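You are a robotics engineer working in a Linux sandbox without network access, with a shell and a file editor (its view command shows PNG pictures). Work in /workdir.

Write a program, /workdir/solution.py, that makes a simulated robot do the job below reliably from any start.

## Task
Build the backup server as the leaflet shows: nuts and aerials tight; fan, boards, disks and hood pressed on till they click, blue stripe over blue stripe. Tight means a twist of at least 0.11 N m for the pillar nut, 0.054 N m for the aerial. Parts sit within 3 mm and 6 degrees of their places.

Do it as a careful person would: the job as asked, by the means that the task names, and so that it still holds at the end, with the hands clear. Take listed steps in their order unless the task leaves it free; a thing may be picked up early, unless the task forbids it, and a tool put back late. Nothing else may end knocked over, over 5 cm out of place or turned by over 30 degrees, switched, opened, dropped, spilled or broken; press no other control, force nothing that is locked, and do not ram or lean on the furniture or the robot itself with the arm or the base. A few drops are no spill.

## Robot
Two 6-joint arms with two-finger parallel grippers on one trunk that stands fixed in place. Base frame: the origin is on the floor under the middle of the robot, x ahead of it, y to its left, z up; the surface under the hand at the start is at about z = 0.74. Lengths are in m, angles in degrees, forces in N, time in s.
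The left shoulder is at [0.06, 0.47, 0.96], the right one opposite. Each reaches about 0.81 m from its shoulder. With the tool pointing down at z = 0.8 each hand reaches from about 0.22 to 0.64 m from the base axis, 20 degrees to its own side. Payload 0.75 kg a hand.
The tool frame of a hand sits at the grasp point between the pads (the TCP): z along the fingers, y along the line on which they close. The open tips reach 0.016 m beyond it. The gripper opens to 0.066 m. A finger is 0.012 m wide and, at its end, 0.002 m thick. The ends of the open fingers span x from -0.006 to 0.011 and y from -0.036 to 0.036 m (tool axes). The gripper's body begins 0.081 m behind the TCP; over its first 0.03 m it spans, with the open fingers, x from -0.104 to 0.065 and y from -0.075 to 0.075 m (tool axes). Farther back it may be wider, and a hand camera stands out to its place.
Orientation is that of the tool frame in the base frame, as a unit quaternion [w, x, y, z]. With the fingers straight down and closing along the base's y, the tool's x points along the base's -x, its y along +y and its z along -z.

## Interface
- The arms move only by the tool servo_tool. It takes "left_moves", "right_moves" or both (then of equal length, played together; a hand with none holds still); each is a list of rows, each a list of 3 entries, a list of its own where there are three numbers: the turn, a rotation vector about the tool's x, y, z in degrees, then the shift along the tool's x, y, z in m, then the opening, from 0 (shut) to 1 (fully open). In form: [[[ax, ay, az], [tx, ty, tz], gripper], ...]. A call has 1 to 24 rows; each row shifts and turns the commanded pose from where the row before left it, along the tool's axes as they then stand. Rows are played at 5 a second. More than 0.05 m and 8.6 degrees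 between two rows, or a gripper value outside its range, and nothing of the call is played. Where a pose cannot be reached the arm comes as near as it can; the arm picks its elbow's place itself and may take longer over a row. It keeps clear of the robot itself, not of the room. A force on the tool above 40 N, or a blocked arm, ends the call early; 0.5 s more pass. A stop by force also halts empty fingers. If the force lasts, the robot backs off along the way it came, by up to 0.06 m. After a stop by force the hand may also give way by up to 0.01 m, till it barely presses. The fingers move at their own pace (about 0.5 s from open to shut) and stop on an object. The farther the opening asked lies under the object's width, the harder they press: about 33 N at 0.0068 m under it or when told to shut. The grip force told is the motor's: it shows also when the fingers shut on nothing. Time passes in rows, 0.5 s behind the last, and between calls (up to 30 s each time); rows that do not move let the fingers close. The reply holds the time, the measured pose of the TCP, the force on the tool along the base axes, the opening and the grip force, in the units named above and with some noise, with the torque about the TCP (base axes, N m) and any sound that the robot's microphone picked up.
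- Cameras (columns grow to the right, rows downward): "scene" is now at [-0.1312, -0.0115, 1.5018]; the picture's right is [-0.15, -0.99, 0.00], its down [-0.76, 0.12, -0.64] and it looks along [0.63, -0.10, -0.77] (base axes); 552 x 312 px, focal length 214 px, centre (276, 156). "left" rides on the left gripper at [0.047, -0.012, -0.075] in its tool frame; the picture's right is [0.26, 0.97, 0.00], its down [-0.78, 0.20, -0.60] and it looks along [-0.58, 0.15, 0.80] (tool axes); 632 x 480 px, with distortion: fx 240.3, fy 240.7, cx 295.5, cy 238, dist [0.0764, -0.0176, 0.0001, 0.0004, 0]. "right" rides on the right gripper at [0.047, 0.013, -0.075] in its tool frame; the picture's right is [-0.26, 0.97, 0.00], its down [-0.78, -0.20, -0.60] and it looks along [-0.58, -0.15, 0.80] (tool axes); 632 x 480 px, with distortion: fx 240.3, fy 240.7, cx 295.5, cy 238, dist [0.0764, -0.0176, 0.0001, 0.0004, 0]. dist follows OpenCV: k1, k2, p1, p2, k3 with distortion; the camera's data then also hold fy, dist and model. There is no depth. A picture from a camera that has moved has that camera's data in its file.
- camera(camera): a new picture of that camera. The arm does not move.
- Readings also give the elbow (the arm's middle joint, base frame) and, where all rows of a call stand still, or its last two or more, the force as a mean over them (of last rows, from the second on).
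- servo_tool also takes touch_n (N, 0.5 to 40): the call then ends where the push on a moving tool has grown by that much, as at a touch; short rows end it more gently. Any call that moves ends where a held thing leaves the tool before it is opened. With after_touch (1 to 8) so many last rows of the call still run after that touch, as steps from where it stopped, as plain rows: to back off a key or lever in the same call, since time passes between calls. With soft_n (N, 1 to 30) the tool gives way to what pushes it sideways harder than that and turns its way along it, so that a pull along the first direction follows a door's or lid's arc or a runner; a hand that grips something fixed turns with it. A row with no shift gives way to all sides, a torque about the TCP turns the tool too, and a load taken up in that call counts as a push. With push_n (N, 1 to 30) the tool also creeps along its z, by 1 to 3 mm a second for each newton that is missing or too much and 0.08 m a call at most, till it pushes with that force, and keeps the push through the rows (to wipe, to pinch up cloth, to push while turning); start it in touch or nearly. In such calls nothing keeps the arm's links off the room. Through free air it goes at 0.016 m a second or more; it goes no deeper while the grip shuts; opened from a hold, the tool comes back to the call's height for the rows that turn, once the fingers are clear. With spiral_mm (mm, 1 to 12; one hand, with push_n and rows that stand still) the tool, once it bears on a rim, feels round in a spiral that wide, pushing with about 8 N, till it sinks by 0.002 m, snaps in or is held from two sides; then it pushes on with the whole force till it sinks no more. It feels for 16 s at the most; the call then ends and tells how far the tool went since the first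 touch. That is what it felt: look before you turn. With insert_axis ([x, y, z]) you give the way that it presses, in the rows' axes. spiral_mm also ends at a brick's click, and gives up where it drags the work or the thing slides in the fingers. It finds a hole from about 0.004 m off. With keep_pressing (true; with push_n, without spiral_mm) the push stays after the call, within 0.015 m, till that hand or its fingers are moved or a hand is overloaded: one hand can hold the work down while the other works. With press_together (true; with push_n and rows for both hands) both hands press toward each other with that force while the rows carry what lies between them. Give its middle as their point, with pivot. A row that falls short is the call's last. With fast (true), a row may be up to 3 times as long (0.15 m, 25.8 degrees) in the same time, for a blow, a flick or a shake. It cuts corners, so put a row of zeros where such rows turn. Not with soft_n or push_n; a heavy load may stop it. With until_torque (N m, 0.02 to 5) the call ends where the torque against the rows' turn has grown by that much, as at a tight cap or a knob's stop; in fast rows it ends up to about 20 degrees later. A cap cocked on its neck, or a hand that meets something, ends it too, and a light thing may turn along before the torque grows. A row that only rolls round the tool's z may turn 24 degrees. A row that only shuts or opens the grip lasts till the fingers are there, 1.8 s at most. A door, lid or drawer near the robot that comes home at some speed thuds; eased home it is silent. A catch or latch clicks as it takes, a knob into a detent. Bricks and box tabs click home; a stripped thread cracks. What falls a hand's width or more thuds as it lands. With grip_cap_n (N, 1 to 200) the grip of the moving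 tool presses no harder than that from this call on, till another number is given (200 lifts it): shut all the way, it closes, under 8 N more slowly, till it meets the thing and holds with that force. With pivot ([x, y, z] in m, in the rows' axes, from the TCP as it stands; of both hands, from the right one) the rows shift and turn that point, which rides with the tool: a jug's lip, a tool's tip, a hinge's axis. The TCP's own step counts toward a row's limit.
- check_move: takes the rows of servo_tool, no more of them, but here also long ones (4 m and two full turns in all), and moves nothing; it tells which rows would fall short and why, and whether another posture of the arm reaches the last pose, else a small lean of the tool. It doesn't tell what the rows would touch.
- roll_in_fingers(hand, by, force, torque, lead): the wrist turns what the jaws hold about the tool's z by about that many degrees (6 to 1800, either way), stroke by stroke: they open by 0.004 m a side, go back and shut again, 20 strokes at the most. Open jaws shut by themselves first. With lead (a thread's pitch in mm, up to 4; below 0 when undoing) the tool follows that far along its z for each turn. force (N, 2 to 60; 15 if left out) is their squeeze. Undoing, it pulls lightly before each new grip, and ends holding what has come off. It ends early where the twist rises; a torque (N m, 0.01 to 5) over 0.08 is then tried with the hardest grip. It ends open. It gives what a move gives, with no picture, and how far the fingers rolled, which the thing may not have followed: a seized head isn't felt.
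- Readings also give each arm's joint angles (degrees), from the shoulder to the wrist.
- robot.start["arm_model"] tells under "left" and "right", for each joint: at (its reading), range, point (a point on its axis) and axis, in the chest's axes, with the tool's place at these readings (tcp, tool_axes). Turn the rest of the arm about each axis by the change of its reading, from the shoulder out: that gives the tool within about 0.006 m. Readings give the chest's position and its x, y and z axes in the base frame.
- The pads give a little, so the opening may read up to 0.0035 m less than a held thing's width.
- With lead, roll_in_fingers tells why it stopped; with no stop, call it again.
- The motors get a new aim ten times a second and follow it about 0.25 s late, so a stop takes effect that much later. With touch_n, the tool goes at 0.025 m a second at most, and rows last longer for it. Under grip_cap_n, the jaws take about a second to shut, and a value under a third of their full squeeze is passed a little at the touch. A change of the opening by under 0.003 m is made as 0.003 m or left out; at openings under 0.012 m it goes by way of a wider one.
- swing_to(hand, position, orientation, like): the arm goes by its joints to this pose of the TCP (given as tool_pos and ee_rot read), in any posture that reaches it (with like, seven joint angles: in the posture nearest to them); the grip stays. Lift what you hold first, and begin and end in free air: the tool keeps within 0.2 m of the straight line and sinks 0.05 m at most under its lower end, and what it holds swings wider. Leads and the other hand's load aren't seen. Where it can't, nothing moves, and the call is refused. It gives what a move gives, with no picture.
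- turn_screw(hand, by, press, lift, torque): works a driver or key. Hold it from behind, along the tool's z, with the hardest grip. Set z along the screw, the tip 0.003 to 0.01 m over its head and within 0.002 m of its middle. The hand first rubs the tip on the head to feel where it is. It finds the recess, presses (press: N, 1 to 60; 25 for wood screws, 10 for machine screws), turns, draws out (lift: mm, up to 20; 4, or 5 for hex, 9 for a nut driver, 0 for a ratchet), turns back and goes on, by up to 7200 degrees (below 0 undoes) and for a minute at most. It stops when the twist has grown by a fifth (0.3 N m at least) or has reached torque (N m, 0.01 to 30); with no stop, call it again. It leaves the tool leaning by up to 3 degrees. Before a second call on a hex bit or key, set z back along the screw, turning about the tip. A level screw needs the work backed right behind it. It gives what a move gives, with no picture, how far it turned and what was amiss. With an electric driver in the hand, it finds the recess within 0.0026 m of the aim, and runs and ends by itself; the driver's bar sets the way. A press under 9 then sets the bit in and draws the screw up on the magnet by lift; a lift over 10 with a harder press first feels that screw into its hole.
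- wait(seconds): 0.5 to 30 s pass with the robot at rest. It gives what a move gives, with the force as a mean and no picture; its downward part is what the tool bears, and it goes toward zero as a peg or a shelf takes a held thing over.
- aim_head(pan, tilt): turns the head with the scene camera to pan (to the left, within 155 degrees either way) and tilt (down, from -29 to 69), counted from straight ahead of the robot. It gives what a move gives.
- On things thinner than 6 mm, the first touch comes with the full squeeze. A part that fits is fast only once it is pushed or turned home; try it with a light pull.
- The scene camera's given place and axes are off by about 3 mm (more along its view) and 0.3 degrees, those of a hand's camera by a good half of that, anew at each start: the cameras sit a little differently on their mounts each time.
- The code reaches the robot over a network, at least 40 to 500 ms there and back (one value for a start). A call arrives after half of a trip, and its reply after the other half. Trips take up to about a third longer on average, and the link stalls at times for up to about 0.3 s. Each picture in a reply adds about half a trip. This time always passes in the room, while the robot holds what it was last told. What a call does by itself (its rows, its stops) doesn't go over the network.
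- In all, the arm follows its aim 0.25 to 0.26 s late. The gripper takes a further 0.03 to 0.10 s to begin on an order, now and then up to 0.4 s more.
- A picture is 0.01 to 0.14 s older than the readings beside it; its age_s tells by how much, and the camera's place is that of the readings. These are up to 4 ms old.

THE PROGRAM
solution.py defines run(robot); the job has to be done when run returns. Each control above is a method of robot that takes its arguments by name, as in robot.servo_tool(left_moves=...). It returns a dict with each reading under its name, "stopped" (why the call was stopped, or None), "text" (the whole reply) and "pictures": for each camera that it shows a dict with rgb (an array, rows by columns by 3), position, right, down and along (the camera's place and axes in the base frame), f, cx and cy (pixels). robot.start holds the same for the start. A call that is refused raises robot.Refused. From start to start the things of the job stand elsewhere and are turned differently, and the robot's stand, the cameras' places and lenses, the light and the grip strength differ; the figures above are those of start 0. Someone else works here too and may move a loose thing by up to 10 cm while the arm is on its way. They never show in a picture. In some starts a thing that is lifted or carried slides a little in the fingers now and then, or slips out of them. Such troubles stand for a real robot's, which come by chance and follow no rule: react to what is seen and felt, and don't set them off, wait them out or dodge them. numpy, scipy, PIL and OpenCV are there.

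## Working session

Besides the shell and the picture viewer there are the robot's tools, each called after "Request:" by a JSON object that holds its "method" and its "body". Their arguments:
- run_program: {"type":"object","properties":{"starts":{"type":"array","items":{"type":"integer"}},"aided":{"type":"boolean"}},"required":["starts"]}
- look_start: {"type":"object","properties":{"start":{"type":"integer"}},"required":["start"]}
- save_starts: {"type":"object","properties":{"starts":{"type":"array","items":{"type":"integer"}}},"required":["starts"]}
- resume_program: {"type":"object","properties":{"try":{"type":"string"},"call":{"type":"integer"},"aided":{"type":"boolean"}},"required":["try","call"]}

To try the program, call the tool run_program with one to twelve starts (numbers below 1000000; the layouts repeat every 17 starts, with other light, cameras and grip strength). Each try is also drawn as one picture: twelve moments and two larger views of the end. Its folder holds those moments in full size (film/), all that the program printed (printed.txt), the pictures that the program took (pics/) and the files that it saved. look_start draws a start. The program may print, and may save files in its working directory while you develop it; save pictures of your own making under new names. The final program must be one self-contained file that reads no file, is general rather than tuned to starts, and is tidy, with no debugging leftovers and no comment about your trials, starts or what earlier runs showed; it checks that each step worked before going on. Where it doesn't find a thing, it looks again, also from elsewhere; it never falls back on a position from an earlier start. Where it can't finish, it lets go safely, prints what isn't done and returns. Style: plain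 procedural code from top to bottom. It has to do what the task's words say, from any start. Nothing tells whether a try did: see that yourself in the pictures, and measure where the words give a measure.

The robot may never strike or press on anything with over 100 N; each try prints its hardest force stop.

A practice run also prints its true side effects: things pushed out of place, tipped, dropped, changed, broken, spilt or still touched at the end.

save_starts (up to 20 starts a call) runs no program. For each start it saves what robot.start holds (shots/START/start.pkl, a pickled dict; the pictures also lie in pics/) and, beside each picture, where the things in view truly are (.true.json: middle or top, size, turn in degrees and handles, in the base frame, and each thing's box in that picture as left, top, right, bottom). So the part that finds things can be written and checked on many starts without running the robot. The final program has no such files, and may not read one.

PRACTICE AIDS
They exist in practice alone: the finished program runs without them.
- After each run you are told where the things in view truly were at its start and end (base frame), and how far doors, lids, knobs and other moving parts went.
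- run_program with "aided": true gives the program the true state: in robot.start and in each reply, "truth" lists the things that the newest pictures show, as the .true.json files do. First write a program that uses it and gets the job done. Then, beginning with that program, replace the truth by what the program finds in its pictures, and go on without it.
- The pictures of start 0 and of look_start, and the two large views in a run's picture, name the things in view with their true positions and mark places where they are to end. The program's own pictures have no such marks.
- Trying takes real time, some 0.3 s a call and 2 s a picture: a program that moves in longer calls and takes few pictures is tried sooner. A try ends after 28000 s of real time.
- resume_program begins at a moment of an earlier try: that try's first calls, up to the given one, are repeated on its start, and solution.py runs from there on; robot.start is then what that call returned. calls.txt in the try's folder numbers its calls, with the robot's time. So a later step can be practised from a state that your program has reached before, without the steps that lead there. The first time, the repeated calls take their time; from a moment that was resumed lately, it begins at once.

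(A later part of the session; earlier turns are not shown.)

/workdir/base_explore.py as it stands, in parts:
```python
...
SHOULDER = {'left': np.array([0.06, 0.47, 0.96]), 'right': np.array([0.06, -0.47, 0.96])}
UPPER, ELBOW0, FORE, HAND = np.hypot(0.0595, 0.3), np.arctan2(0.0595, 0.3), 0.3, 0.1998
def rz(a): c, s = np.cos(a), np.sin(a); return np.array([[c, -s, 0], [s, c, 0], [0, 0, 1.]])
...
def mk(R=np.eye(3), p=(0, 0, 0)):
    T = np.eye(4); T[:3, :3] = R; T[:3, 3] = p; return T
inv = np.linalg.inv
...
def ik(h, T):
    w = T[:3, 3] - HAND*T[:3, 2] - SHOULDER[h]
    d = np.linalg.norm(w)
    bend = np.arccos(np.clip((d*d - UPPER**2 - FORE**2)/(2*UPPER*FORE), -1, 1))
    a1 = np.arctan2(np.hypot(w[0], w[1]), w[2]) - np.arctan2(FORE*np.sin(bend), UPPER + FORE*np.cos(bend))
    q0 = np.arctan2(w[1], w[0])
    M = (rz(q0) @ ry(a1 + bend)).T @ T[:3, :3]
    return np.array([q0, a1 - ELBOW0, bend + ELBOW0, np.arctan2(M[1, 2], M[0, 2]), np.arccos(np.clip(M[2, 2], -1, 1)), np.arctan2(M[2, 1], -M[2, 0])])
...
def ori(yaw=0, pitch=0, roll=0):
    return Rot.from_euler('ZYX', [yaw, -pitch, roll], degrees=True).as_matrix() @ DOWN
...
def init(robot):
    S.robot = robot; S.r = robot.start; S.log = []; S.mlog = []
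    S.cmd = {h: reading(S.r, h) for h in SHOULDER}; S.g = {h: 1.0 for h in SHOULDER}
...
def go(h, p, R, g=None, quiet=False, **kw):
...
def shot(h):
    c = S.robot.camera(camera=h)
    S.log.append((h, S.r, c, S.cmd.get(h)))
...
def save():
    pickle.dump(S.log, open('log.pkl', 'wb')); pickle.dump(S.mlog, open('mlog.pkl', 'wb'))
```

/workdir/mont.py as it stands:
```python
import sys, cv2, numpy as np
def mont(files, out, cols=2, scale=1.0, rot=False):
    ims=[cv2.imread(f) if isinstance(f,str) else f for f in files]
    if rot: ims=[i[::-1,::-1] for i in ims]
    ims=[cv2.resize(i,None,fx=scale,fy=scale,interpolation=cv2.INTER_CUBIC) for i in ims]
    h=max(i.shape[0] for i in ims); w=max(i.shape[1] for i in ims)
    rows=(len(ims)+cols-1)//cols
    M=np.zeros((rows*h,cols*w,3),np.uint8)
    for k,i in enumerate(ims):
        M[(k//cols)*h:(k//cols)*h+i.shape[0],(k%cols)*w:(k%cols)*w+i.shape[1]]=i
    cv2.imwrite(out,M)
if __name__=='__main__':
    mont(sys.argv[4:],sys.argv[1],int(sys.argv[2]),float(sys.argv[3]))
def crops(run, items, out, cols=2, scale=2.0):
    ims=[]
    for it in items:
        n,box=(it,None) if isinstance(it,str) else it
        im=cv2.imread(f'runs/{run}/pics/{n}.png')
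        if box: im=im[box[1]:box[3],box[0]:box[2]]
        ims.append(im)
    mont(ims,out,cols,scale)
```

View /workdir/v/a.png

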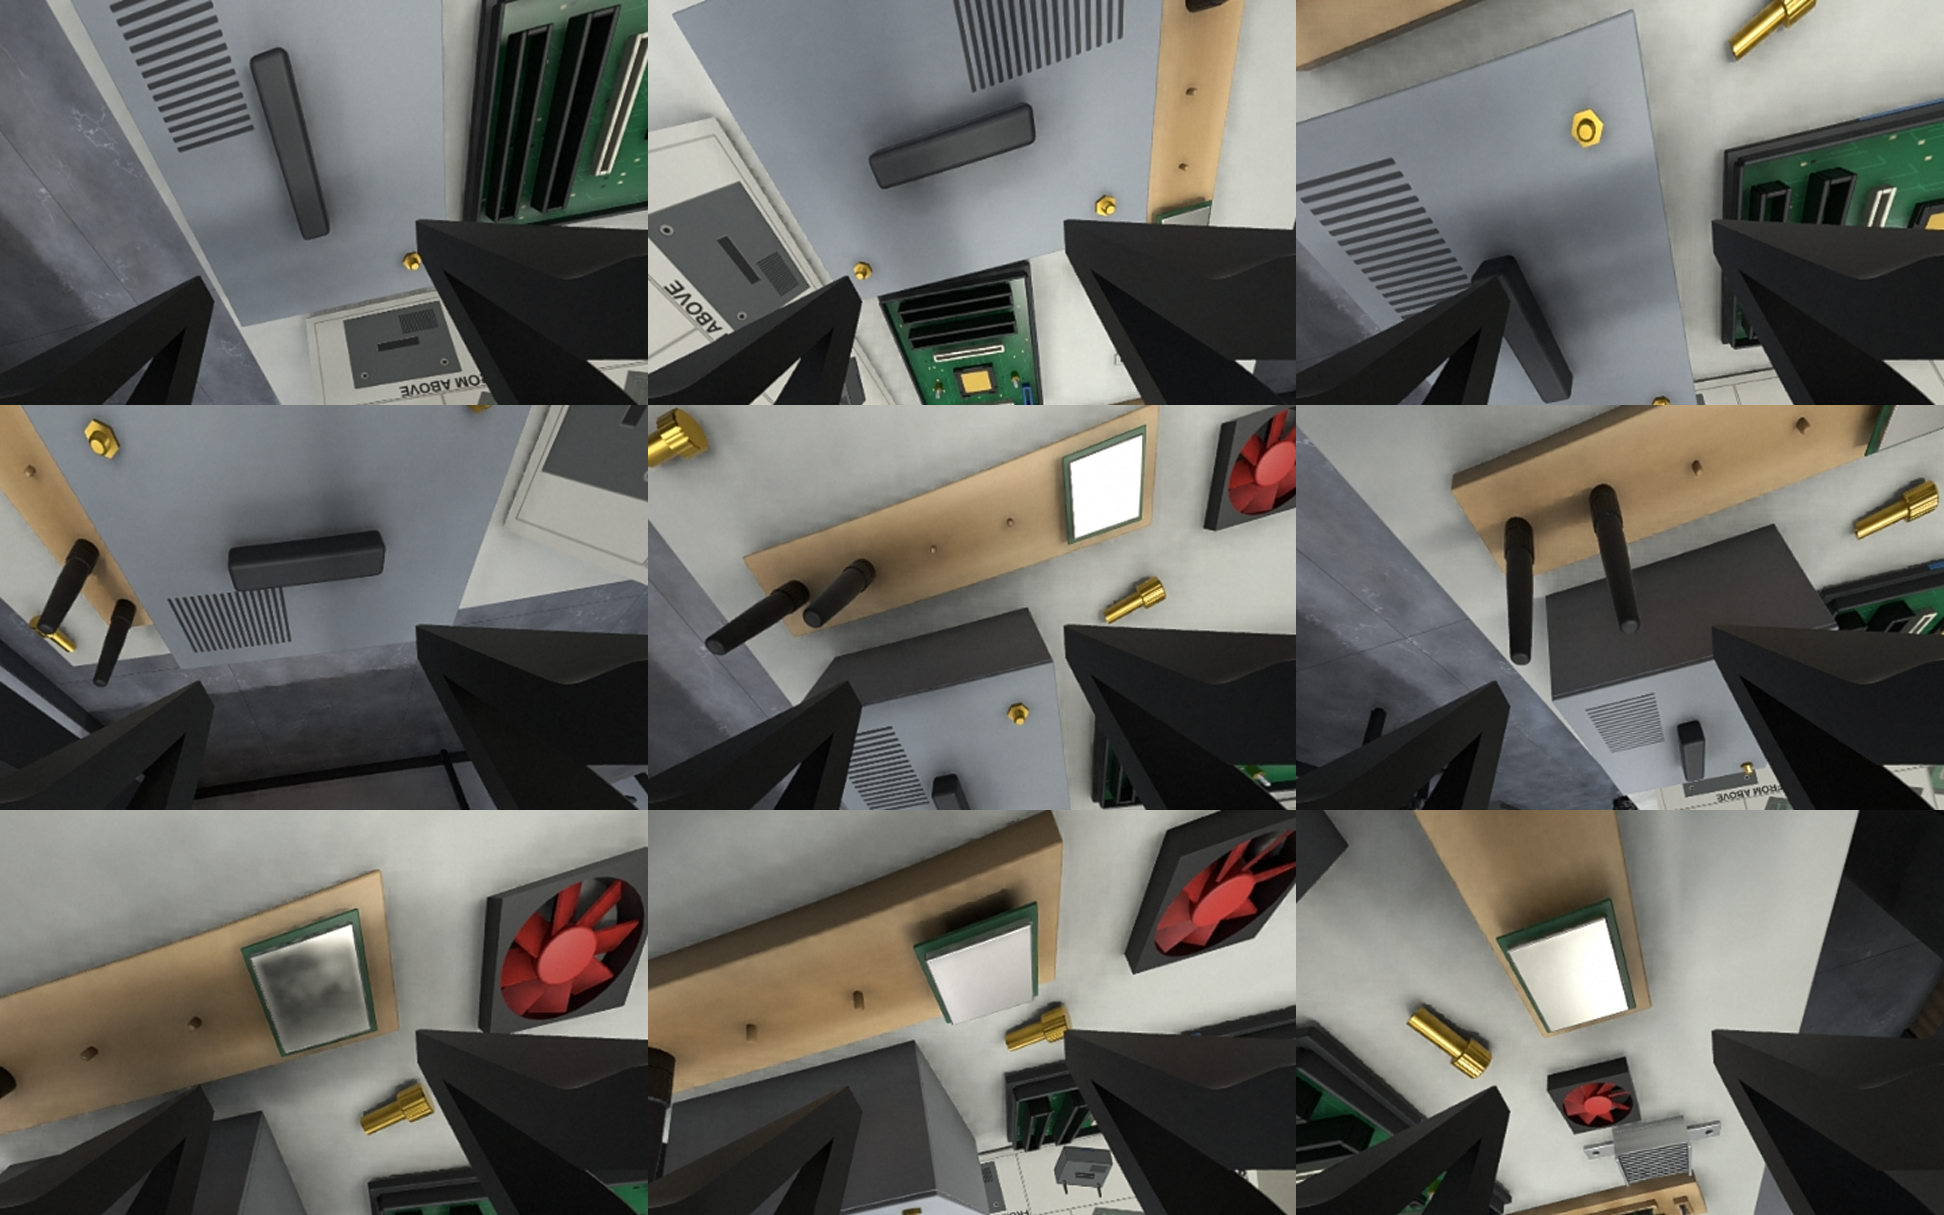

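View /workdir/v/b.png

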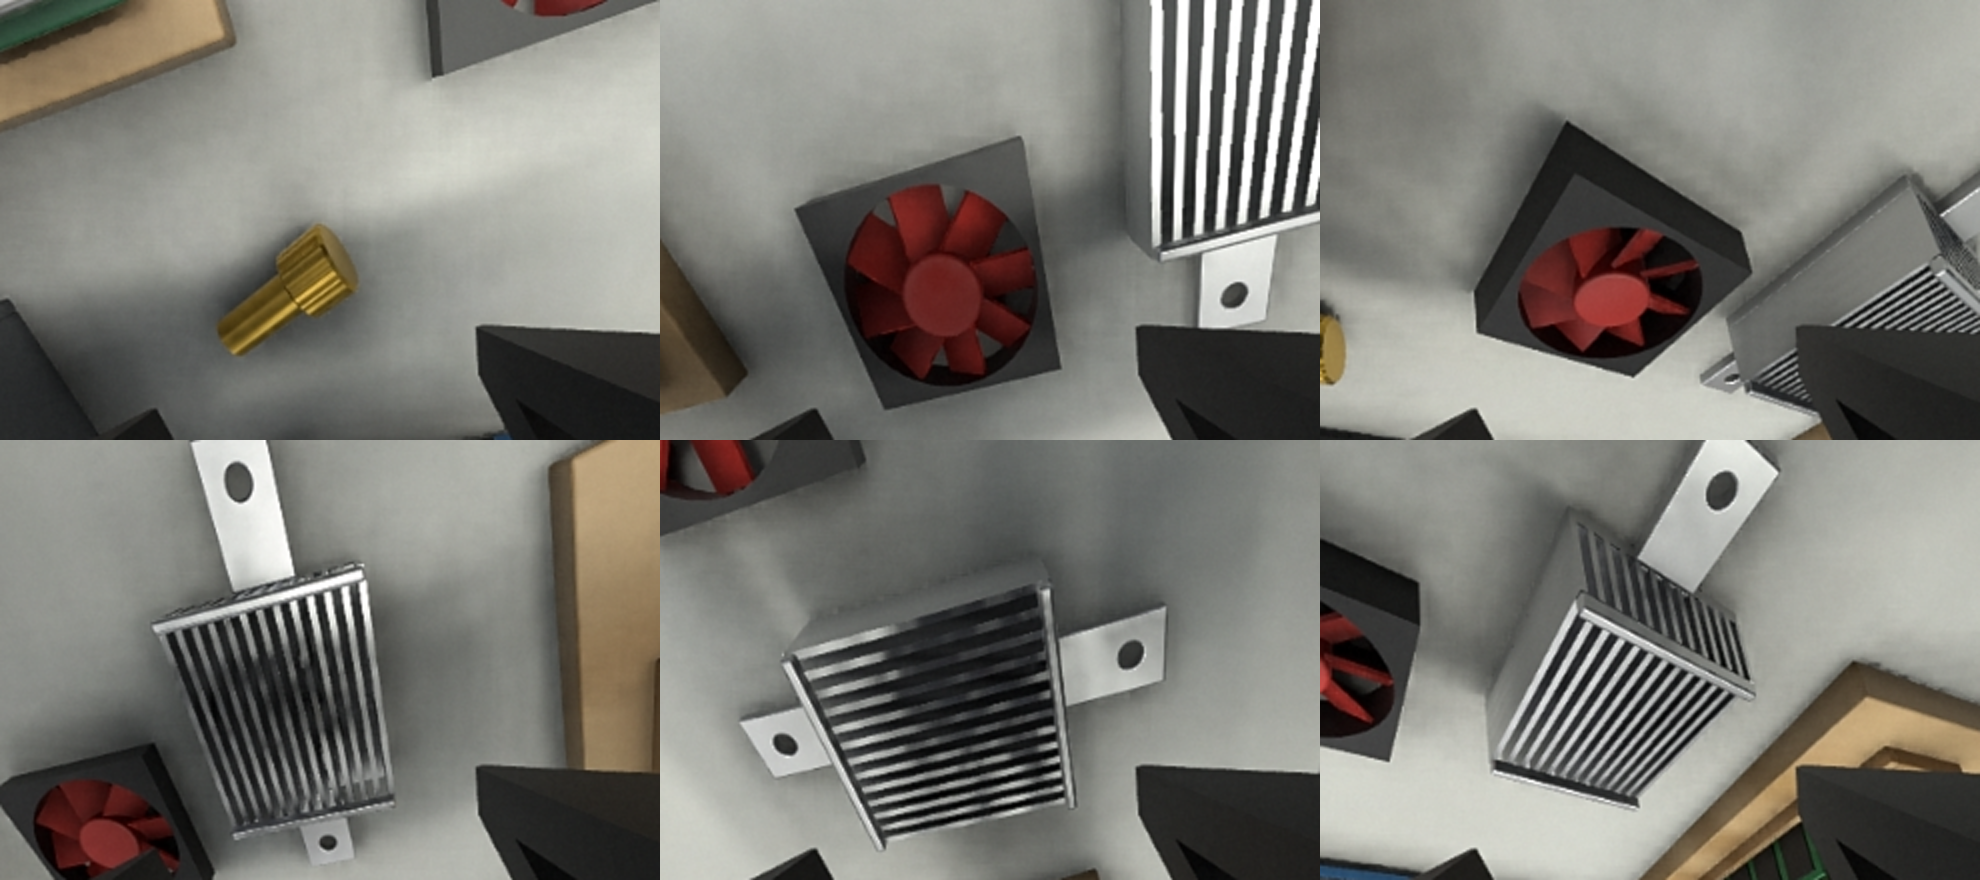

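View /workdir/v/c.png

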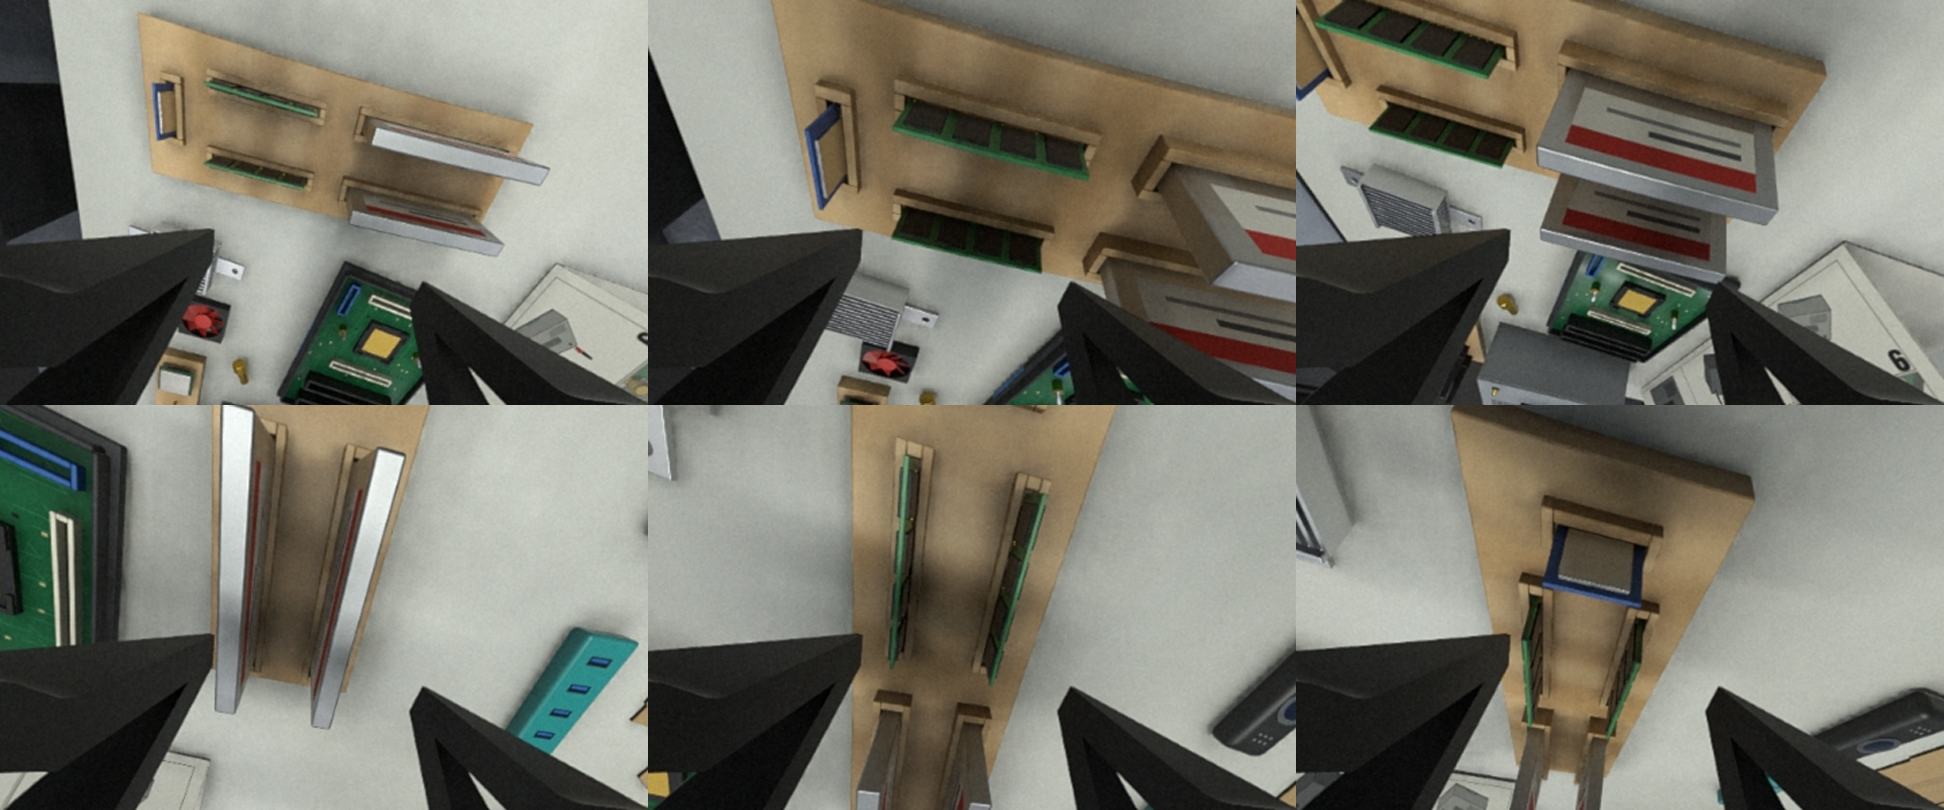

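```bash
cd /workdir; cat > ba0.py <<'E'
import numpy as np, cv2, json
from scipy.optimize import least_squares
from base_explore import *
def loadcam(f):
    c=json.load(open(f+'.json')); T=mk(np.array([c['right'],c['down'],c['along']]).T,c['position'])
    return T,np.array([[c['f'],0,c['cx']],[0,c.get('fy',c['f']),c['cy']],[0,0,1]]),np.array(c.get('dist',[0]*5),float)
def ba(obs,rects,P0,Tobj,fixed=(),run='005_start0',off=(60,0),sc=2):
    names=list(P0); cams=list(obs)
    C=[loadcam(f'runs/{run}/pics/{c}') for c in cams]
    def res(x):
        P=dict(zip(names,x)); out=[]
        for k,c in enumerate(cams):
            d=x[len(names)+6*k:][:6]; T,K,D=C[k]
            Tc=inv(Tobj)@T@mk(Rot.from_rotvec(d[:3]).as_matrix(),d[3:]); Ti=inv(Tc)
            (ox,oy),pts=obs[c]
            for (n,sx,sy),uv in pts.items():
                X=np.array(rects(P,n,sx,sy))/1000
                p=cv2.projectPoints((Ti[:3,:3]@X+Ti[:3,3])[None],np.zeros(3),np.zeros(3),K,D)[0].ravel()
                out+=list(p-[(uv[0]-ox)/sc+off[0]-.25,(uv[1]-oy)/sc+off[1]-.25])
            out+=list(d[:3]/0.08)+list(d[3:]/0.01)
        out+=[(P[n]-P0[n])/(0.01 if n in fixed else 30) for n in names]
        return np.array(out)
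    r=least_squares(res,np.r_[list(P0.values()),np.zeros(6*len(cams))],loss='soft_l1',x_scale=np.r_[np.ones(len(names)),np.ones(6*len(cams))*1e-3])
    print({n:round(float(v),1) for n,v in zip(names,r.x)}, 'rms',np.sqrt(np.mean(r.fun**2)))
    for k,c in enumerate(cams):
        d=r.x[len(names)+6*k:][:6];R=C[k][0][:3,:3]; print(c,np.degrees(R@d[:3]),R@d[3:]*1000)
if __name__=='__main__':
  obs={'006_right':((0,0),{('g',1,-1):(166,221),('g',-1,-1):(315,281),('g',-1,1):(279,363),('g',1,1):(149,325),('st',0,-1):(284,184),('st',0,1):(189,445),
 ('m0',1,-1):(459,264),('m0',-1,-1):(484,284),('m0',1,1):(339,433),('m0',-1,1):(360,440),('w',1,-1):(414,115),('w',-1,-1):(552,216),('w',-1,1):(527,248),('w',1,1):(391,162),
 ('base',-1,-1):(626,161),('wall',-1,-1):(608,205),('wall',-1,1):(356,484),('so',1,-1):(128,172),('so',-1,-1):(353,280),('so',-1,1):(295,387),('so',1,1):(109,335)}),
 '008_right':((960,0),{('g',1,-1):(1550,385),('g',1,1):(1481,442),('g',-1,1):(1545,480),('st',0,1):(1467,549),('m1',1,-1):(1515,247),('m1',-1,-1):(1538,266),('m1',1,1):(1346,459),('m1',-1,1):(1369,470),
 ('wall',-1,1):(1543,585),('wall',1,1):(1005,435),('b0',1,-1):(1403,29),('b0',-1,-1):(1488,108)}),
 '010_right':((0,600),{('g',1,-1):(631,795),('g',-1,-1):(768,761),('g',-1,1):(737,892),('g',1,1):(621,909),('st',0,-1):(768,621),('m1',1,-1):(467,717),('m1',-1,-1):(514,711),('m1',1,1):(510,995),('m1',-1,1):(536,992),
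 ('b0',1,-1):(259,678),('b0',-1,-1):(355,655),('b0',1,1):(415,1066),('b0',-1,1):(463,1059),('b1',1,-1):(83,717),('b1',-1,-1):(167,702),('b1',1,1):(325,1083),('b1',-1,1):(374,1076),('wall',1,1):(330,1092),('m0',1,1):(806,931),('m0',-1,1):(831,934)}),
 '015_right':((0,1200),{('g',1,-1):(432,1546),('g',-1,-1):(516,1552),('g',-1,1):(484,1592),('g',1,1):(415,1592),('st',0,-1):(526,1536),('st',0,1):(436,1655),('m1',1,-1):(346,1492),('m1',-1,-1):(381,1495),('m1',1,1):(323,1622),('m1',-1,1):(346,1622),
 ('w',1,-1):(592,1472),('w',-1,-1):(683,1486),('w',-1,1):(666,1506),('w',1,1):(581,1497),('base',-1,-1):(737,1433),('wall',-1,-1):(726,1474),('b0',1,-1):(195,1454),('b0',-1,-1):(275,1462),('b1',1,-1):(3,1427),('b1',-1,-1):(100,1437)}),
 '003_right':((960,1200),{('base',1,-1):(1388,1562),('base',-1,-1):(1705,1503),('wall',1,1):(1433,1728),('g',1,-1):(1572,1616),('g',1,1):(1574,1652),('m1',1,-1):(1516,1598),('m1',1,1):(1524,1686),('st',0,1):(1597,1694)})}
  I={'g':(-35,0,15,15,13),'st':(-35,0,0,42,30),'m0':(-80,0,4,38,17),'m1':(10,0,4,38,17),'w':(-70,-55,18,4,17),'base':(0,0,98.5,73.5,6),'wall':(0,0,95,70,20),'so':(-35,0,22,22,16),'b0':(45,0,8,53,33),'b1':(80,0,8,53,33)}
  P0={n+'_'+k:v for n in I for k,v in zip(['x','y','a','b','z'],I[n])}
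  ba(obs,lambda P,n,sx,sy:(P[n+'_x']+sx*P[n+'_a'],P[n+'_y']+sy*P[n+'_b'],P[n+'_z']),P0,mk(rz(np.radians(-96)),(0.513,-0.009,0.74)),fixed=('base_x','base_y','base_a','base_b','wall_x','wall_y','b0_z'))
E
python3 ba0.py
```

```text
{'g_x': -32.7, 'g_y': 1.8, 'g_a': 15.4, 'g_b': 15.4, 'g_z': 21.4, 'st_x': -32.4, 'st_y': 1.6, 'st_a': 0.0, 'st_b': 44.3, 'st_z': 37.1, 'm0_x': -80.9, 'm0_y': 3.7, 'm0_a': 4.0, 'm0_b': 39.4, 'm0_z': 21.0, 'm1_x': 14.0, 'm1_y': 0.9, 'm1_a': 4.3, 'm1_b': 37.6, 'm1_z': 24.6, 'w_x': -67.6, 'w_y': -55.3, 'w_a': 17.8, 'w_b': 4.4, 'w_z': 26.2, 'base_x': 0.0, 'base_y': 0.0, 'base_a': 98.5, 'base_b': 73.5, 'base_z': 15.1, 'wall_x': -0.0, 'wall_y': -0.0, 'wall_a': 94.5, 'wall_b': 67.8, 'wall_z': 26.5, 'so_x': -33.0, 'so_y': 4.1, 'so_a': 23.0, 'so_b': 23.2, 'so_z': 20.0, 'b0_x': 46.3, 'b0_y': 1.8, 'b0_a': 7.9, 'b0_b': 53.4, 'b0_z': 33.0, 'b1_x': 77.5, 'b1_y': 0.4, 'b1_a': 7.3, 'b1_b': 52.2, 'b1_z': 35.4} rms 0.930204316372773
006_right [ 1.4424  0.6158 -1.9688] [-4.5124  3.6146  6.3029]
008_right [ 0.9163  0.2773 -1.5792] [-2.1024  2.6578  3.7528]
010_right [ 1.6548 -0.2601 -1.616 ] [1.0239 1.6632 4.6622]
015_right [ 1.6372  0.6812 -1.808 ] [-4.5488  5.993   8.0537]
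003_right [ 0.5308 -0.2736 -1.6115] [ 1.0211 -0.7174  7.1809]
```

```bash
mkdir -p /workdir/src; cd /workdir; cat > src/10_geometry.py <<'E'
import numpy as np
import cv2
from scipy.spatial import ConvexHull
from scipy.spatial.transform import Rotation

MM = 0.001
DEG = np.pi / 180
TABLE_Z = 0.74
HANDS = ("left", "right")
X, Y, Z = np.eye(3)


# ---------------------------------------------------------------- frames

def turn(axis, angle):
    return Rotation.from_rotvec(np.asarray(axis, float) * angle).as_matrix()


def frame(R=np.eye(3), p=(0, 0, 0)):
    T = np.eye(4)
    T[:3, :3] = R
    T[:3, 3] = p
    return T


def shift(x=0.0, y=0.0, z=0.0):
    return frame(p=(x, y, z))


def spin(axis, angle):
    return frame(turn(axis, angle))


def flat(x, y, yaw, z=TABLE_Z):
    return frame(turn(Z, yaw), (x, y, z))


def inverse(T):
    return frame(T[:3, :3].T, -T[:3, :3].T @ T[:3, 3])


def apply(T, points):
    return np.asarray(points) @ T[:3, :3].T + T[:3, 3]


def from_twist(v):
    return frame(turn(v[3:], 1.0), v[:3])


def to_twist(T):
    return np.r_[T[:3, 3], Rotation.from_matrix(T[:3, :3]).as_rotvec()]


def adjoint(T):
    """Takes a twist in the frame T to the same twist in T's parent frame."""
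    R = T[:3, :3]
    return np.block([[R, np.cross(T[:3, 3], R.T).T], [np.zeros((3, 3)), R]])


def heading(T):
    return np.arctan2(T[1, 0], T[0, 0])


def wrap(angle):
    return (angle + np.pi) % (2 * np.pi) - np.pi


def norm(v):
    return np.linalg.norm(v, axis=-1)


def unit(v):
    return v / np.maximum(norm(v), 1e-12)[..., None]
E
cat > src/20_shapes.py <<'E'


# ---------------------------------------------------------------- solids

# Colour of a face that looks up, colour of one that looks sideways, and how far its brightness may stray.
LOOKS = {
    "table": ((175, 177, 170), (175, 177, 170), 25),
    "black": ((52, 52, 52), (20, 20, 20), 8),
    "board": ((38, 92, 58), (25, 70, 38), 8),
    "dark": ((22, 22, 22), (15, 15, 15), 5),
    "gold": ((195, 160, 70), (195, 160, 70), 10),
    "white": ((195, 193, 175), (75, 78, 62), 10),
    "blue": ((45, 72, 125), (18, 38, 68), 5),
    "red": ((150, 42, 42), (105, 25, 25), 10),
    "wood": ((180, 142, 98), (110, 80, 48), 10),
    "hood": ((122, 130, 143), (58, 58, 60), 10),
    "grey": ((78, 78, 78), (26, 26, 26), 8),
    "brass": ((165, 130, 35), (135, 105, 20), 30),
    "steel": ((190, 190, 190), (115, 115, 112), 60),
    "label": ((135, 130, 118), (135, 130, 118), 20),
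    "finger": ((22, 22, 22), (22, 22, 22), 10),
}


def block(x, y, half_x, half_y, z0, z1, look, seen=True):
    """A box, in mm. One that is not `seen` only hides what lies behind it."""
    return [dict(middle=np.array([x, y, (z0 + z1) / 2]) * MM, half=np.array([half_x, half_y, (z1 - z0) / 2]) * MM,
                 look=look, seen=seen, taper=None)]


def rod(x, y, radius, z0, z1, look, seen=True, taper=1.0):
    return [dict(block(x, y, radius, radius, z0, z1, look, seen)[0], taper=taper)]


def fence(x, y, half_x, half_y, wall, z0, z1, look):
    """Four walls round a rectangle with these outer measures."""
    return [solid for s in (-1, 1) for solid in
            block(x + s * (half_x - wall / 2), y, wall / 2, half_y, z0, z1, look)
            + block(x, y + s * (half_y - wall / 2), half_x - wall, wall / 2, z0, z1, look)]


def circle(count):
    angles = np.arange(count) * 2 * np.pi / count
    return np.c_[np.cos(angles), np.sin(angles), np.zeros(count)]


def solid_corners(solid):
    if "corners" in solid:
        return solid["corners"]
    if solid["taper"] is None:
        corners = np.array([[x, y, z] for x in (-1, 1) for y in (-1, 1) for z in (-1, 1)])
    else:
        corners = np.r_[circle(14) - Z, circle(14) * solid["taper"] + Z]
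    return solid["middle"] + corners * solid["half"]


def solid_edges(solid):
    """Points along the edges of a solid, and the step from each to the next."""
    if not solid["seen"]:
        return np.zeros((0, 3)), np.zeros((0, 3))
    half, points, steps = solid["half"], [], []
    if solid["taper"] is None:
        for a, b, c in ((0, 1, 2), (1, 2, 0), (2, 0, 1)):
            count = int(2 * half[a] / (1.5 * MM))
            along = np.outer((np.arange(count) + 0.5) * 2 / max(count, 1) - 1, np.eye(3)[a])
            for side in (np.eye(3)[b] * i + np.eye(3)[c] * j for i in (-1, 1) for j in (-1, 1)):
                points.append(along + side)
                steps.append(np.tile(np.eye(3)[a] * 2 / max(count, 1), (count, 1)))
    else:
        ring = circle(max(12, int(2 * np.pi * half[0] / (1.5 * MM))))
        for size, end in ((1.0, -Z), (solid["taper"], Z)):
            points.append(ring * size + end)
            steps.append(np.cross(Z, ring) * size * 2 * np.pi / len(ring))
    return solid["middle"] + np.vstack(points) * half, np.vstack(steps) * half


def rod_outline(solid, eye):
    """Points along the two outlines of a rod, as seen from `eye`."""
    middle, half = solid["middle"], solid["half"]
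    count = int(2 * half[2] / (1.5 * MM))
    apart = (eye - middle) / half
    slope, mean = (solid["taper"] - 1) / 2, (solid["taper"] + 1) / 2
    cosine = (mean + slope * apart[2]) / max(norm(apart[:2]), 1e-9)
    if count == 0 or abs(cosine) > 0.9:
        return np.zeros((0, 3)), np.zeros((0, 3))
    height = np.tile((np.arange(count) + 0.5) * 2 / count - 1, 2)[:, None]
    angle = np.arctan2(apart[1], apart[0]) + np.repeat([-1, 1], count) * np.arccos(cosine)
    out = np.c_[np.cos(angle), np.sin(angle), np.zeros(2 * count)]
    return middle + (out * (mean + slope * height) + Z * height) * half, (out * slope + Z) * half * 2 / count


def make_shape(solids):
    planes = [np.unique(ConvexHull(solid_corners(s)).equations.round(7), axis=0) for s in solids]
    edges = [solid_edges(s) for s in solids]
    corners = np.vstack([solid_corners(s) for s in solids])
    return dict(solids=solids, planes=np.vstack(planes), first=np.cumsum([0] + [len(p) for p in planes])[:-1],
                points=np.vstack([e[0] for e in edges]), steps=np.vstack([e[1] for e in edges]),
                owner=np.concatenate([np.full(len(e[0]), i) for i, e in enumerate(edges)]),
                looks=np.array([np.hstack(LOOKS[s["look"]]) for s in solids], float),
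                low=corners.min(0), high=corners.max(0))
E
cat > src/30_vision.py <<'E'


# ---------------------------------------------------------------- pictures

def make_view(picture):
    image = cv2.GaussianBlur(picture["rgb"].astype(np.float32), (0, 0), 0.6)
    axes = Rotation.from_matrix(np.array([picture["right"], picture["down"], picture["along"]]).T).as_matrix()
    return dict(rgb=picture["rgb"], image=image, told=frame(axes, picture["position"]),
                focal=np.array([picture["f"], picture.get("fy", picture["f"])]),
                centre=np.array([picture["cx"], picture["cy"]]), dist=np.array(picture.get("dist", [0.0] * 5), float),
                gain=np.percentile(image[::4, ::4].reshape(-1, 3), 88, axis=0) / LOOKS["table"][0])


def project(view, points):
    """Pixels of points that are given in the camera's frame."""
    k1, k2, p1, p2, k3 = view["dist"]
    depth = np.maximum(points[..., 2], 1e-3)
    x, y = points[..., 0] / depth, points[..., 1] / depth
    r2 = np.minimum(x * x + y * y, 3.5)
    scale = 1 + r2 * (k1 + r2 * (k2 + r2 * k3))
    return np.stack([x * scale + 2 * p1 * x * y + p2 * (r2 + 2 * x * x),
                     y * scale + 2 * p2 * x * y + p1 * (r2 + 2 * y * y)], -1) * view["focal"] + view["centre"]


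def in_picture(view, pixels, margin=3):
    rows, columns = view["image"].shape[:2]
    return ((pixels >= margin) & (pixels < np.array([columns, rows]) - 1 - margin)).all(-1)


def sample(image, pixels):
    pixels = np.clip(pixels, -1e4, 1e4).astype(np.float32)
    return cv2.remap(image, pixels[..., 0], pixels[..., 1], cv2.INTER_LINEAR, borderMode=cv2.BORDER_REPLICATE)


def cast(rays, bodies, up):
    """What rays from the camera meet first: depth, colour and how far that may stray.

    bodies: (shape, pose in the camera's frame). up: the vertical in the camera's frame.
    """
    depth = np.full(len(rays), np.inf)
    colour = np.tile(np.array(LOOKS["table"][0], float), (len(rays), 1))
    stray = np.full(len(rays), float(LOOKS["table"][2]))
    for shape, pose in bodies:
        eye = inverse(pose)[:3, 3]
        ways = rays @ pose[:3, :3]
        ways[np.abs(ways) < 1e-9] = 1e-9
        a, b = (shape["low"] - eye) / ways, (shape["high"] - eye) / ways
        near = np.flatnonzero(np.maximum(np.minimum(a, b).max(1), 0) < np.maximum(a, b).min(1))
        if not len(near):
            continue
        normals = shape["planes"][:, :3].astype(np.float32)
        facing = ways[near].astype(np.float32) @ normals.T
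        facing[np.abs(facing) < 1e-9] = 1e-9
        reach = -(normals @ eye + shape["planes"][:, 3]).astype(np.float32) / facing
        entries = np.where(facing < 0, reach, -np.inf)
        enter = np.maximum.reduceat(entries, shape["first"], axis=1)
        leave = np.minimum.reduceat(np.where(facing > 0, reach, np.inf), shape["first"], axis=1)
        enter[(enter > leave) | (enter < 0)] = np.inf
        solid, hit = enter.argmin(1), enter.min(1)
        first = hit < depth[near]
        face = (entries[first] == hit[first, None]).argmax(1)
        level = np.clip(normals[face] @ (up @ pose[:3, :3]), 0, 1)[:, None]
        looks = shape["looks"][solid[first]]
        depth[near[first]] = hit[first]
        colour[near[first]] = looks[:, :3] * level + looks[:, 3:6] * (1 - level)
        stray[near[first]] = looks[:, 6]
    return depth, colour, stray


def visible_edges(view, shape, pose, bodies, up, spacing=4.0, most=500):
    """Edge points of a shape that the picture should show, with the change of colour across each."""
    points, steps, owner = [shape["points"]], [shape["steps"]], [shape["owner"]]
    for i, solid in enumerate(shape["solids"]):
        if solid["seen"] and solid["taper"] is not None:
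            outline = rod_outline(solid, inverse(pose)[:3, 3])
            points, steps, owner = points + [outline[0]], steps + [outline[1]], owner + [np.full(len(outline[0]), i)]
    points, steps, owner = np.vstack(points), np.vstack(steps), np.concatenate(owner)
    seen = apply(pose, points)
    pixels = project(view, seen)
    length = norm(project(view, apply(pose, points + steps)) - pixels)
    length *= in_picture(view, pixels) & (seen[:, 2] > 0.015)
    share = np.minimum(length / max(spacing, length.sum() / (5 * most)), 1)
    keep = np.flatnonzero(np.diff(np.floor(np.cumsum(share)), prepend=0) > 0)
    rays = seen[keep] / seen[keep, 2:]
    clear = cast(rays, bodies, up)[0] > seen[keep, 2] - 0.4 * MM
    keep, rays = keep[clear], rays[clear]
    way = steps[keep] @ pose[:3, :3].T
    way = unit(way - rays * way[:, 2:])
    aside = np.c_[-way[:, 1], way[:, 0], np.zeros(len(way))] / view["focal"][0]
    depth, colour, stray = (v.reshape(4, len(keep), *v.shape[1:]) for v in
                            cast(np.vstack([rays + aside * d for d in (-0.9, 0.9, -3, 3)]), bodies, up))
    change, stray = colour[1] - colour[0], np.hypot(stray[0], stray[1])
    good = norm(change) > 22
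    good &= depth[:2].min(0) > seen[keep, 2] * 0.96
    good &= depth[2:].min(0) > seen[keep, 2] * 0.85
    keep = keep[good]
    return dict(points=points[keep], steps=steps[keep], owner=owner[keep], change=change[good] * view["gain"],
                signed=norm(change[good]) > 1.9 * stray[good])


def edge_pixels(view, edges, pose):
    pixels = project(view, apply(pose, edges["points"]))
    way = unit(project(view, apply(pose, edges["points"] + 0.2 * edges["steps"])) - pixels)
    return pixels, np.c_[-way[:, 1], way[:, 0]]


def edge_answer(edges, slope):
    """How well colour slopes (edge, trial, rgb) agree with the change expected at each edge; 1 is in full."""
    size = norm(edges["change"])[:, None]
    along = np.einsum("etc,ec->et", slope, edges["change"]) / size
    along = np.where(edges["signed"][:, None], along, np.abs(along))
    return np.maximum(along, 0) ** 2 / (norm(slope) + 1e-6) / (0.12 * size + 5)


def find_edges(view, edges, pose, reach):
    """Adds to `edges` the best few places across each at which the picture shows such a change."""
    pixels, normals = edge_pixels(view, edges, pose)
    offsets = np.arange(-reach - 1, reach + 1.01, 0.5)
    line = pixels[:, None] + offsets[:, None] * normals[:, None]
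    way = np.c_[normals[:, 1], -normals[:, 0]][:, None]
    profile = sum(sample(view["image"], line + way * d) for d in (-1.0, 0.0, 1.0)) / 3
    answer = edge_answer(edges, profile[:, 2:] - profile[:, :-2])
    left, middle, right = answer[:, :-2], answer[:, 1:-1], answer[:, 2:]
    peaks = np.where((middle > left) & (middle >= right) & (middle > 0.25), middle, 0)
    places = offsets[2:-2] + 0.25 * (left - right) / np.minimum(left + right - 2 * middle, -1e-6)
    best = np.argsort(-peaks, axis=1)[:, :4]
    strength = np.take_along_axis(peaks, best, 1)
    edges.update(pixels=pixels, normals=normals, places=np.take_along_axis(places, best, 1),
                 strength=np.tanh(strength) * np.sqrt(strength / (strength[:, :1] + 1e-9)))


def edge_misfit(view, edges, pose, width):
    """Each edge's distance to its likeliest match, its weight, and how a twist of the shape changes that distance."""
    seen = apply(pose, edges["points"])
    pixels = project(view, seen)
    gaps = edges["places"] - ((pixels - edges["pixels"]) * edges["normals"]).sum(1)[:, None]
    weights = edges["strength"] / (1 + (gaps / width) ** 2) ** 2
    best = weights.argmax(1)[:, None]
    slope = np.stack([((project(view, seen + axis * 1e-5) - pixels) * edges["normals"]).sum(1) / 1e-5
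                      for axis in pose[:3, :3].T], 1)
    return (np.take_along_axis(gaps, best, 1)[:, 0], np.take_along_axis(weights, best, 1)[:, 0],
            np.c_[slope, np.cross(edges["points"], slope)])
E
cat > dev.py <<'E'
import sys, json, glob, pickle, os
sys.path.insert(0,'/workdir')
for _f in sorted(glob.glob('/workdir/src/[1-3]*.py')): exec(compile(open(_f).read(),_f,'exec'))
np.set_printoptions(precision=3, suppress=True, linewidth=200)
def loadpic(f):
    c=json.load(open(f+'.json')); c['rgb']=cv2.imread(f+'.png')[...,::-1].copy(); return c
def draw(view, items, scale=2, box=None, width=1.0):
    im=cv2.resize(view['rgb'][...,::-1],None,fx=scale,fy=scale,interpolation=cv2.INTER_CUBIC)
    for e,pose in items:
        if not len(e['points']): continue
        px=project(view,apply(pose,e['points']))
        w=edge_misfit(view,e,pose,width)[1] if 'places' in e else np.ones(len(px))
        for p,ww in zip(px,w):
            cv2.circle(im,tuple(int(v) for v in np.round((p+0.5)*scale*8-4)),8,(0,255,0) if ww>0.3 else (255,0,255),-1,cv2.LINE_AA,3)
    if box: im=im[int(box[1]*scale):int(box[3]*scale),int(box[0]*scale):int(box[2]*scale)]
    return im
from mont import mont
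E
cat > models_p.py <<'E'
from dev import *
def case(p):
    s =block(0,0,98.5,73.5,0,p['base_z'],'black')
    s+=fence(0,0,p['wall_a'],p['wall_b'],p['wall_t'],p['base_z'],p['wall_z'],'black')
    s+=block(0,0,p['wall_a']-p['wall_t'],p['wall_b']-p['wall_t'],p['base_z']-1,p['pcb_z'],'board',False)
    s+=block(p['st_x'],-73.5,p['str_a'],0.2,p['str_0'],p['str_1'],'blue')
    s+=block(p['g_x'],p['g_y'],p['so_a'],p['so_a'],p['pcb_z'],p['g_z']-0.1,'black')
    s+=block(p['g_x'],p['g_y'],p['g_a'],p['g_a'],p['g_z']-0.2,p['g_z'],'gold')
    for i in (-1,1):
        for j in (-1,1):
            s+=block(p['g_x']+i*(p['so_a']-1.5),p['g_y']+j*(p['so_a']-6),1.5,6,p['g_z'],p['gu_z'],'black',False)
            s+=block(p['g_x']+i*(p['so_a']-6),p['g_y']+j*(p['so_a']-1.5),6,1.5,p['g_z'],p['gu_z'],'black',False)
        s+=rod(p['g_x'],p['g_y']+i*p['st_b'],4.3,p['pcb_z'],p['hex_z'],'brass',False)
        s+=rod(p['g_x'],p['g_y']+i*p['st_b'],p['st_r'],p['hex_z'],p['st_z'],'steel')
    for n in ('m0','m1'): s+=fence(p[n+'_x'],p['m_y'],p['m_a'],p['m_b'],p['m_t'],p['pcb_z'],p['m_z'],'white')
    s+=fence(p['w_x'],p['w_y'],p['w_a'],p['w_b'],p['w_t'],p['pcb_z'],p['w_z'],'blue')
    for n in ('b0','b1'): s+=fence(p[n+'_x'],p['b_y'],p['b_a'],p['b_b'],p['b_t'],p['pcb_z'],p['b_z'],'black')
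    return s
P=dict(base_z=8,wall_a=95,wall_b=70,wall_t=3,wall_z=20,pcb_z=9,st_x=0,str_a=25,str_0=1.5,str_1=6.5,g_x=-33,g_y=0,so_a=22.5,g_z=13,g_a=15,gu_z=17,st_b=44,hex_z=18,st_r=2,st_z=31,
 m0_x=-80,m1_x=14,m_y=0,m_a=4,m_b=38,m_t=2.5,m_z=18,w_x=-68,w_y=-56,w_a=18,w_b=4.4,w_t=2.5,w_z=18,b0_x=46,b1_x=78,b_y=0,b_a=8,b_b=53,b_t=3,b_z=31)
E
cat base_explore.py > solution.py; cat >> solution.py <<'E'
def run(robot):
    init(robot)
    rng=np.random.default_rng(1)
    c=np.array(robot.start['truth'][0]['centre'])
    for h,o,park in (('right','left',[0.28,0.40,1.05]),('left','right',[0.28,-0.40,1.05])):
        go(o,park,ori(),quiet=True)
        sg=1 if h=='right' else -1
        go(h,[0.33,-0.03*sg,0.97],ori(),quiet=True)
        n=0
        while n<22:
            yaw=sg*(-30+n*7+rng.uniform(-20,20)); pitch=rng.uniform(-5,30); 
            R=ori(yaw,pitch,rng.uniform(-10,10))
            t=c+[rng.uniform(-.06,.06),rng.uniform(-.08,.08),0]
            p=t-R@[0.025,0,rng.uniform(0.06,0.16)]
            if p[2]<0.825 or (p[1]<c[1]-0.03 and p[2]<0.87) or (p[1]>c[1]+0.06 and p[2]<0.86): continue
            q=ik(h,mk(R,p))
            if np.linalg.norm(p-HAND*R[:,2]-SHOULDER[h])>0.585 or abs(q[5])>2.9 or q[4]>2.1: continue
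            go(h,p,R,g=[1,1,1,0.75,1,0.5,1,0.25,1,0.0,1][n%11],quiet=True); shot(h); n+=1
        go(h,[0.33,-0.03*sg,0.97],ori(),g=1,quiet=True)
    shot('scene')
    save()
E
```

```text
(no output)
```

Request:
{"method": "run_program", "body": {"starts": [6,10], "aided": true}}

```text
start 6: the program ran to its end; ended at 87 s after 95 calls; force stops 0; side effects: none; picture: runs/006_start6/film.png
truly, at the start (base frame, m): server case middle [0.448, 0.027, 0.757], turned -95.0 degrees; processor middle [0.224, -0.019, 0.764], turned -93.0 degrees; heat sink middle [0.301, 0.097, 0.753], turned 161.0 degrees; pillar nut middle [0.301, 0.011, 0.747], turned 133.0 degrees; pillar nut middle [0.276, -0.096, 0.747], turned 67.0 degrees; cooling fan middle [0.321, -0.05, 0.746], turned 87.0 degrees; memory module middle [0.324, 0.255, 0.769], turned -95.0 degrees; memory module middle [0.321, 0.211, 0.769], turned -95.0 degrees; wireless card middle [0.26, 0.239, 0.77], turned -95.0 degrees; hard disk middle [0.441, 0.244, 0.789], turned -95.0 degrees; hard disk middle [0.437, 0.201, 0.789], turned -95.0 degrees; server hood middle [0.438, -0.192, 0.792], turned 7.0 degrees; aerial middle [0.216, -0.156, 0.796], turned -93.0 degrees; aerial middle [0.214, -0.201, 0.796], turned -93.0 degrees; slotted holder middle [0.372, 0.228, 0.754], turned -95.0 degrees; peg holder middle [0.219, -0.106, 0.751], turned -93.0 degrees
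truly, at the end (base frame, m): server case middle [0.448, 0.027, 0.757], turned -95.0 degrees; processor middle [0.224, -0.019, 0.764], turned -93.0 degrees; heat sink middle [0.301, 0.097, 0.753], turned 161.0 degrees; pillar nut middle [0.301, 0.011, 0.747], turned 133.0 degrees; pillar nut middle [0.276, -0.096, 0.747], turned 67.0 degrees; cooling fan middle [0.321, -0.05, 0.746], turned 87.0 degrees; memory module middle [0.324, 0.255, 0.769], turned -95.0 degrees; memory module middle [0.321, 0.211, 0.769], turned -95.0 degrees; hard disk middle [0.441, 0.244, 0.789], turned -95.0 degrees; hard disk middle [0.437, 0.201, 0.789], turned -95.0 degrees; server hood middle [0.438, -0.192, 0.792], turned 7.0 degrees; aerial middle [0.216, -0.156, 0.796], turned -93.0 degrees; aerial middle [0.214, -0.201, 0.796], turned -93.0 degrees; peg holder middle [0.219, -0.106, 0.751], turned -93.0 degrees; slotted holder middle [0.372, 0.228, 0.754], turned -95.0 degrees; leaflet middle [0.68, 0.068, 0.873], turned -89.0 degrees
truly, parts that move: brown pizza box inner wall turns from 90 (shut) to 0 (open) degrees: -0 at the start, -0 to -0 on the way, -0 at the end

start 10: the program ran to its end; ended at 84 s after 95 calls; force stops 0; side effects: none; picture: runs/006_start10/film.png
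truly, at the start (base frame, m): server case middle [0.449, 0.006, 0.757], turned 0.0 degrees; processor middle [0.233, -0.073, 0.764], turned -80.0 degrees; heat sink middle [0.255, 0.1, 0.753], turned 95.0 degrees; pillar nut middle [0.54, -0.119, 0.747], turned 69.0 degrees; cooling fan middle [0.24, 0.018, 0.746], turned 142.0 degrees; memory module middle [0.336, 0.235, 0.769], turned -95.0 degrees; memory module middle [0.333, 0.191, 0.769], turned -95.0 degrees; wireless card middle [0.271, 0.218, 0.77], turned -95.0 degrees; hard disk middle [0.453, 0.226, 0.789], turned -95.0 degrees; hard disk middle [0.449, 0.182, 0.789], turned -95.0 degrees; server hood middle [0.404, -0.201, 0.792], turned 102.0 degrees; aerial middle [0.255, -0.208, 0.796], turned -80.0 degrees; aerial middle [0.263, -0.252, 0.796], turned -80.0 degrees; slotted holder middle [0.384, 0.209, 0.754], turned -95.0 degrees; peg holder middle [0.247, -0.159, 0.751], turned -80.0 degrees; webcam middle [0.325, 0.375, 0.749], turned -6.0 degrees
truly, at the end (base frame, m): server case middle [0.449, 0.006, 0.757], turned 0.0 degrees; processor middle [0.233, -0.073, 0.764], turned -80.0 degrees; heat sink middle [0.255, 0.1, 0.753], turned 95.0 degrees; pillar nut middle [0.54, -0.119, 0.747], turned 69.0 degrees; cooling fan middle [0.24, 0.018, 0.746], turned 142.0 degrees; memory module middle [0.336, 0.235, 0.769], turned -95.0 degrees; memory module middle [0.333, 0.191, 0.769], turned -95.0 degrees; wireless card middle [0.271, 0.218, 0.77], turned -95.0 degrees; hard disk middle [0.453, 0.226, 0.789], turned -95.0 degrees; hard disk middle [0.449, 0.182, 0.789], turned -95.0 degrees; server hood middle [0.404, -0.201, 0.792], turned 102.0 degrees; aerial middle [0.255, -0.208, 0.796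], turned -80.0 degrees; aerial middle [0.263, -0.252, 0.796], turned -80.0 degrees; slotted holder middle [0.384, 0.209, 0.754], turned -95.0 degrees; peg holder middle [0.247, -0.159, 0.751], turned -80.0 degrees; leaflet middle [0.684, 0.037, 0.873], turned -89.0 degrees
truly, parts that move: brown pizza box inner wall turns from 90 (shut) to 0 (open) degrees: -0 at the start, -0 to -0 on the way, -0 at the end; brown pizza box left front ear turns from 90 (shut) to 0 (open) degrees: -0 at the start, -0 to -0 on the way, -0 at the end; brown pizza box wall top turns from 90 (shut) to 0 (open) degrees: -0 at the start, -0 to -0 on the way, -0 at the end
```

```bash
cd /workdir; python3 -c "
from dev import *
L=pickle.load(open('runs/006_start6/log.pkl','rb'))
ims=[]
for k in (0,5,9,22,27,31):
    h,r,c,cmd=L[k]; print(k,h,r[h+'_width'])
    im=(255*(c['pictures'][h]['rgb'][...,::-1]/255.)**0.55).astype(np.uint8).copy()
    for x in range(0,632,50): cv2.line(im,(x,474),(x,479),(0,255,255),1)
    for y in range(0,480,50): cv2.line(im,(0,y),(6,y),(0,255,255),1)
    ims.append(im)
mont(ims,'v/a.png',3,1)
"
```

```text
0 right 0.0659
5 right 0.0331
9 right 0.0
22 left 0.0659
27 left 0.0331
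31 left 0.0
```

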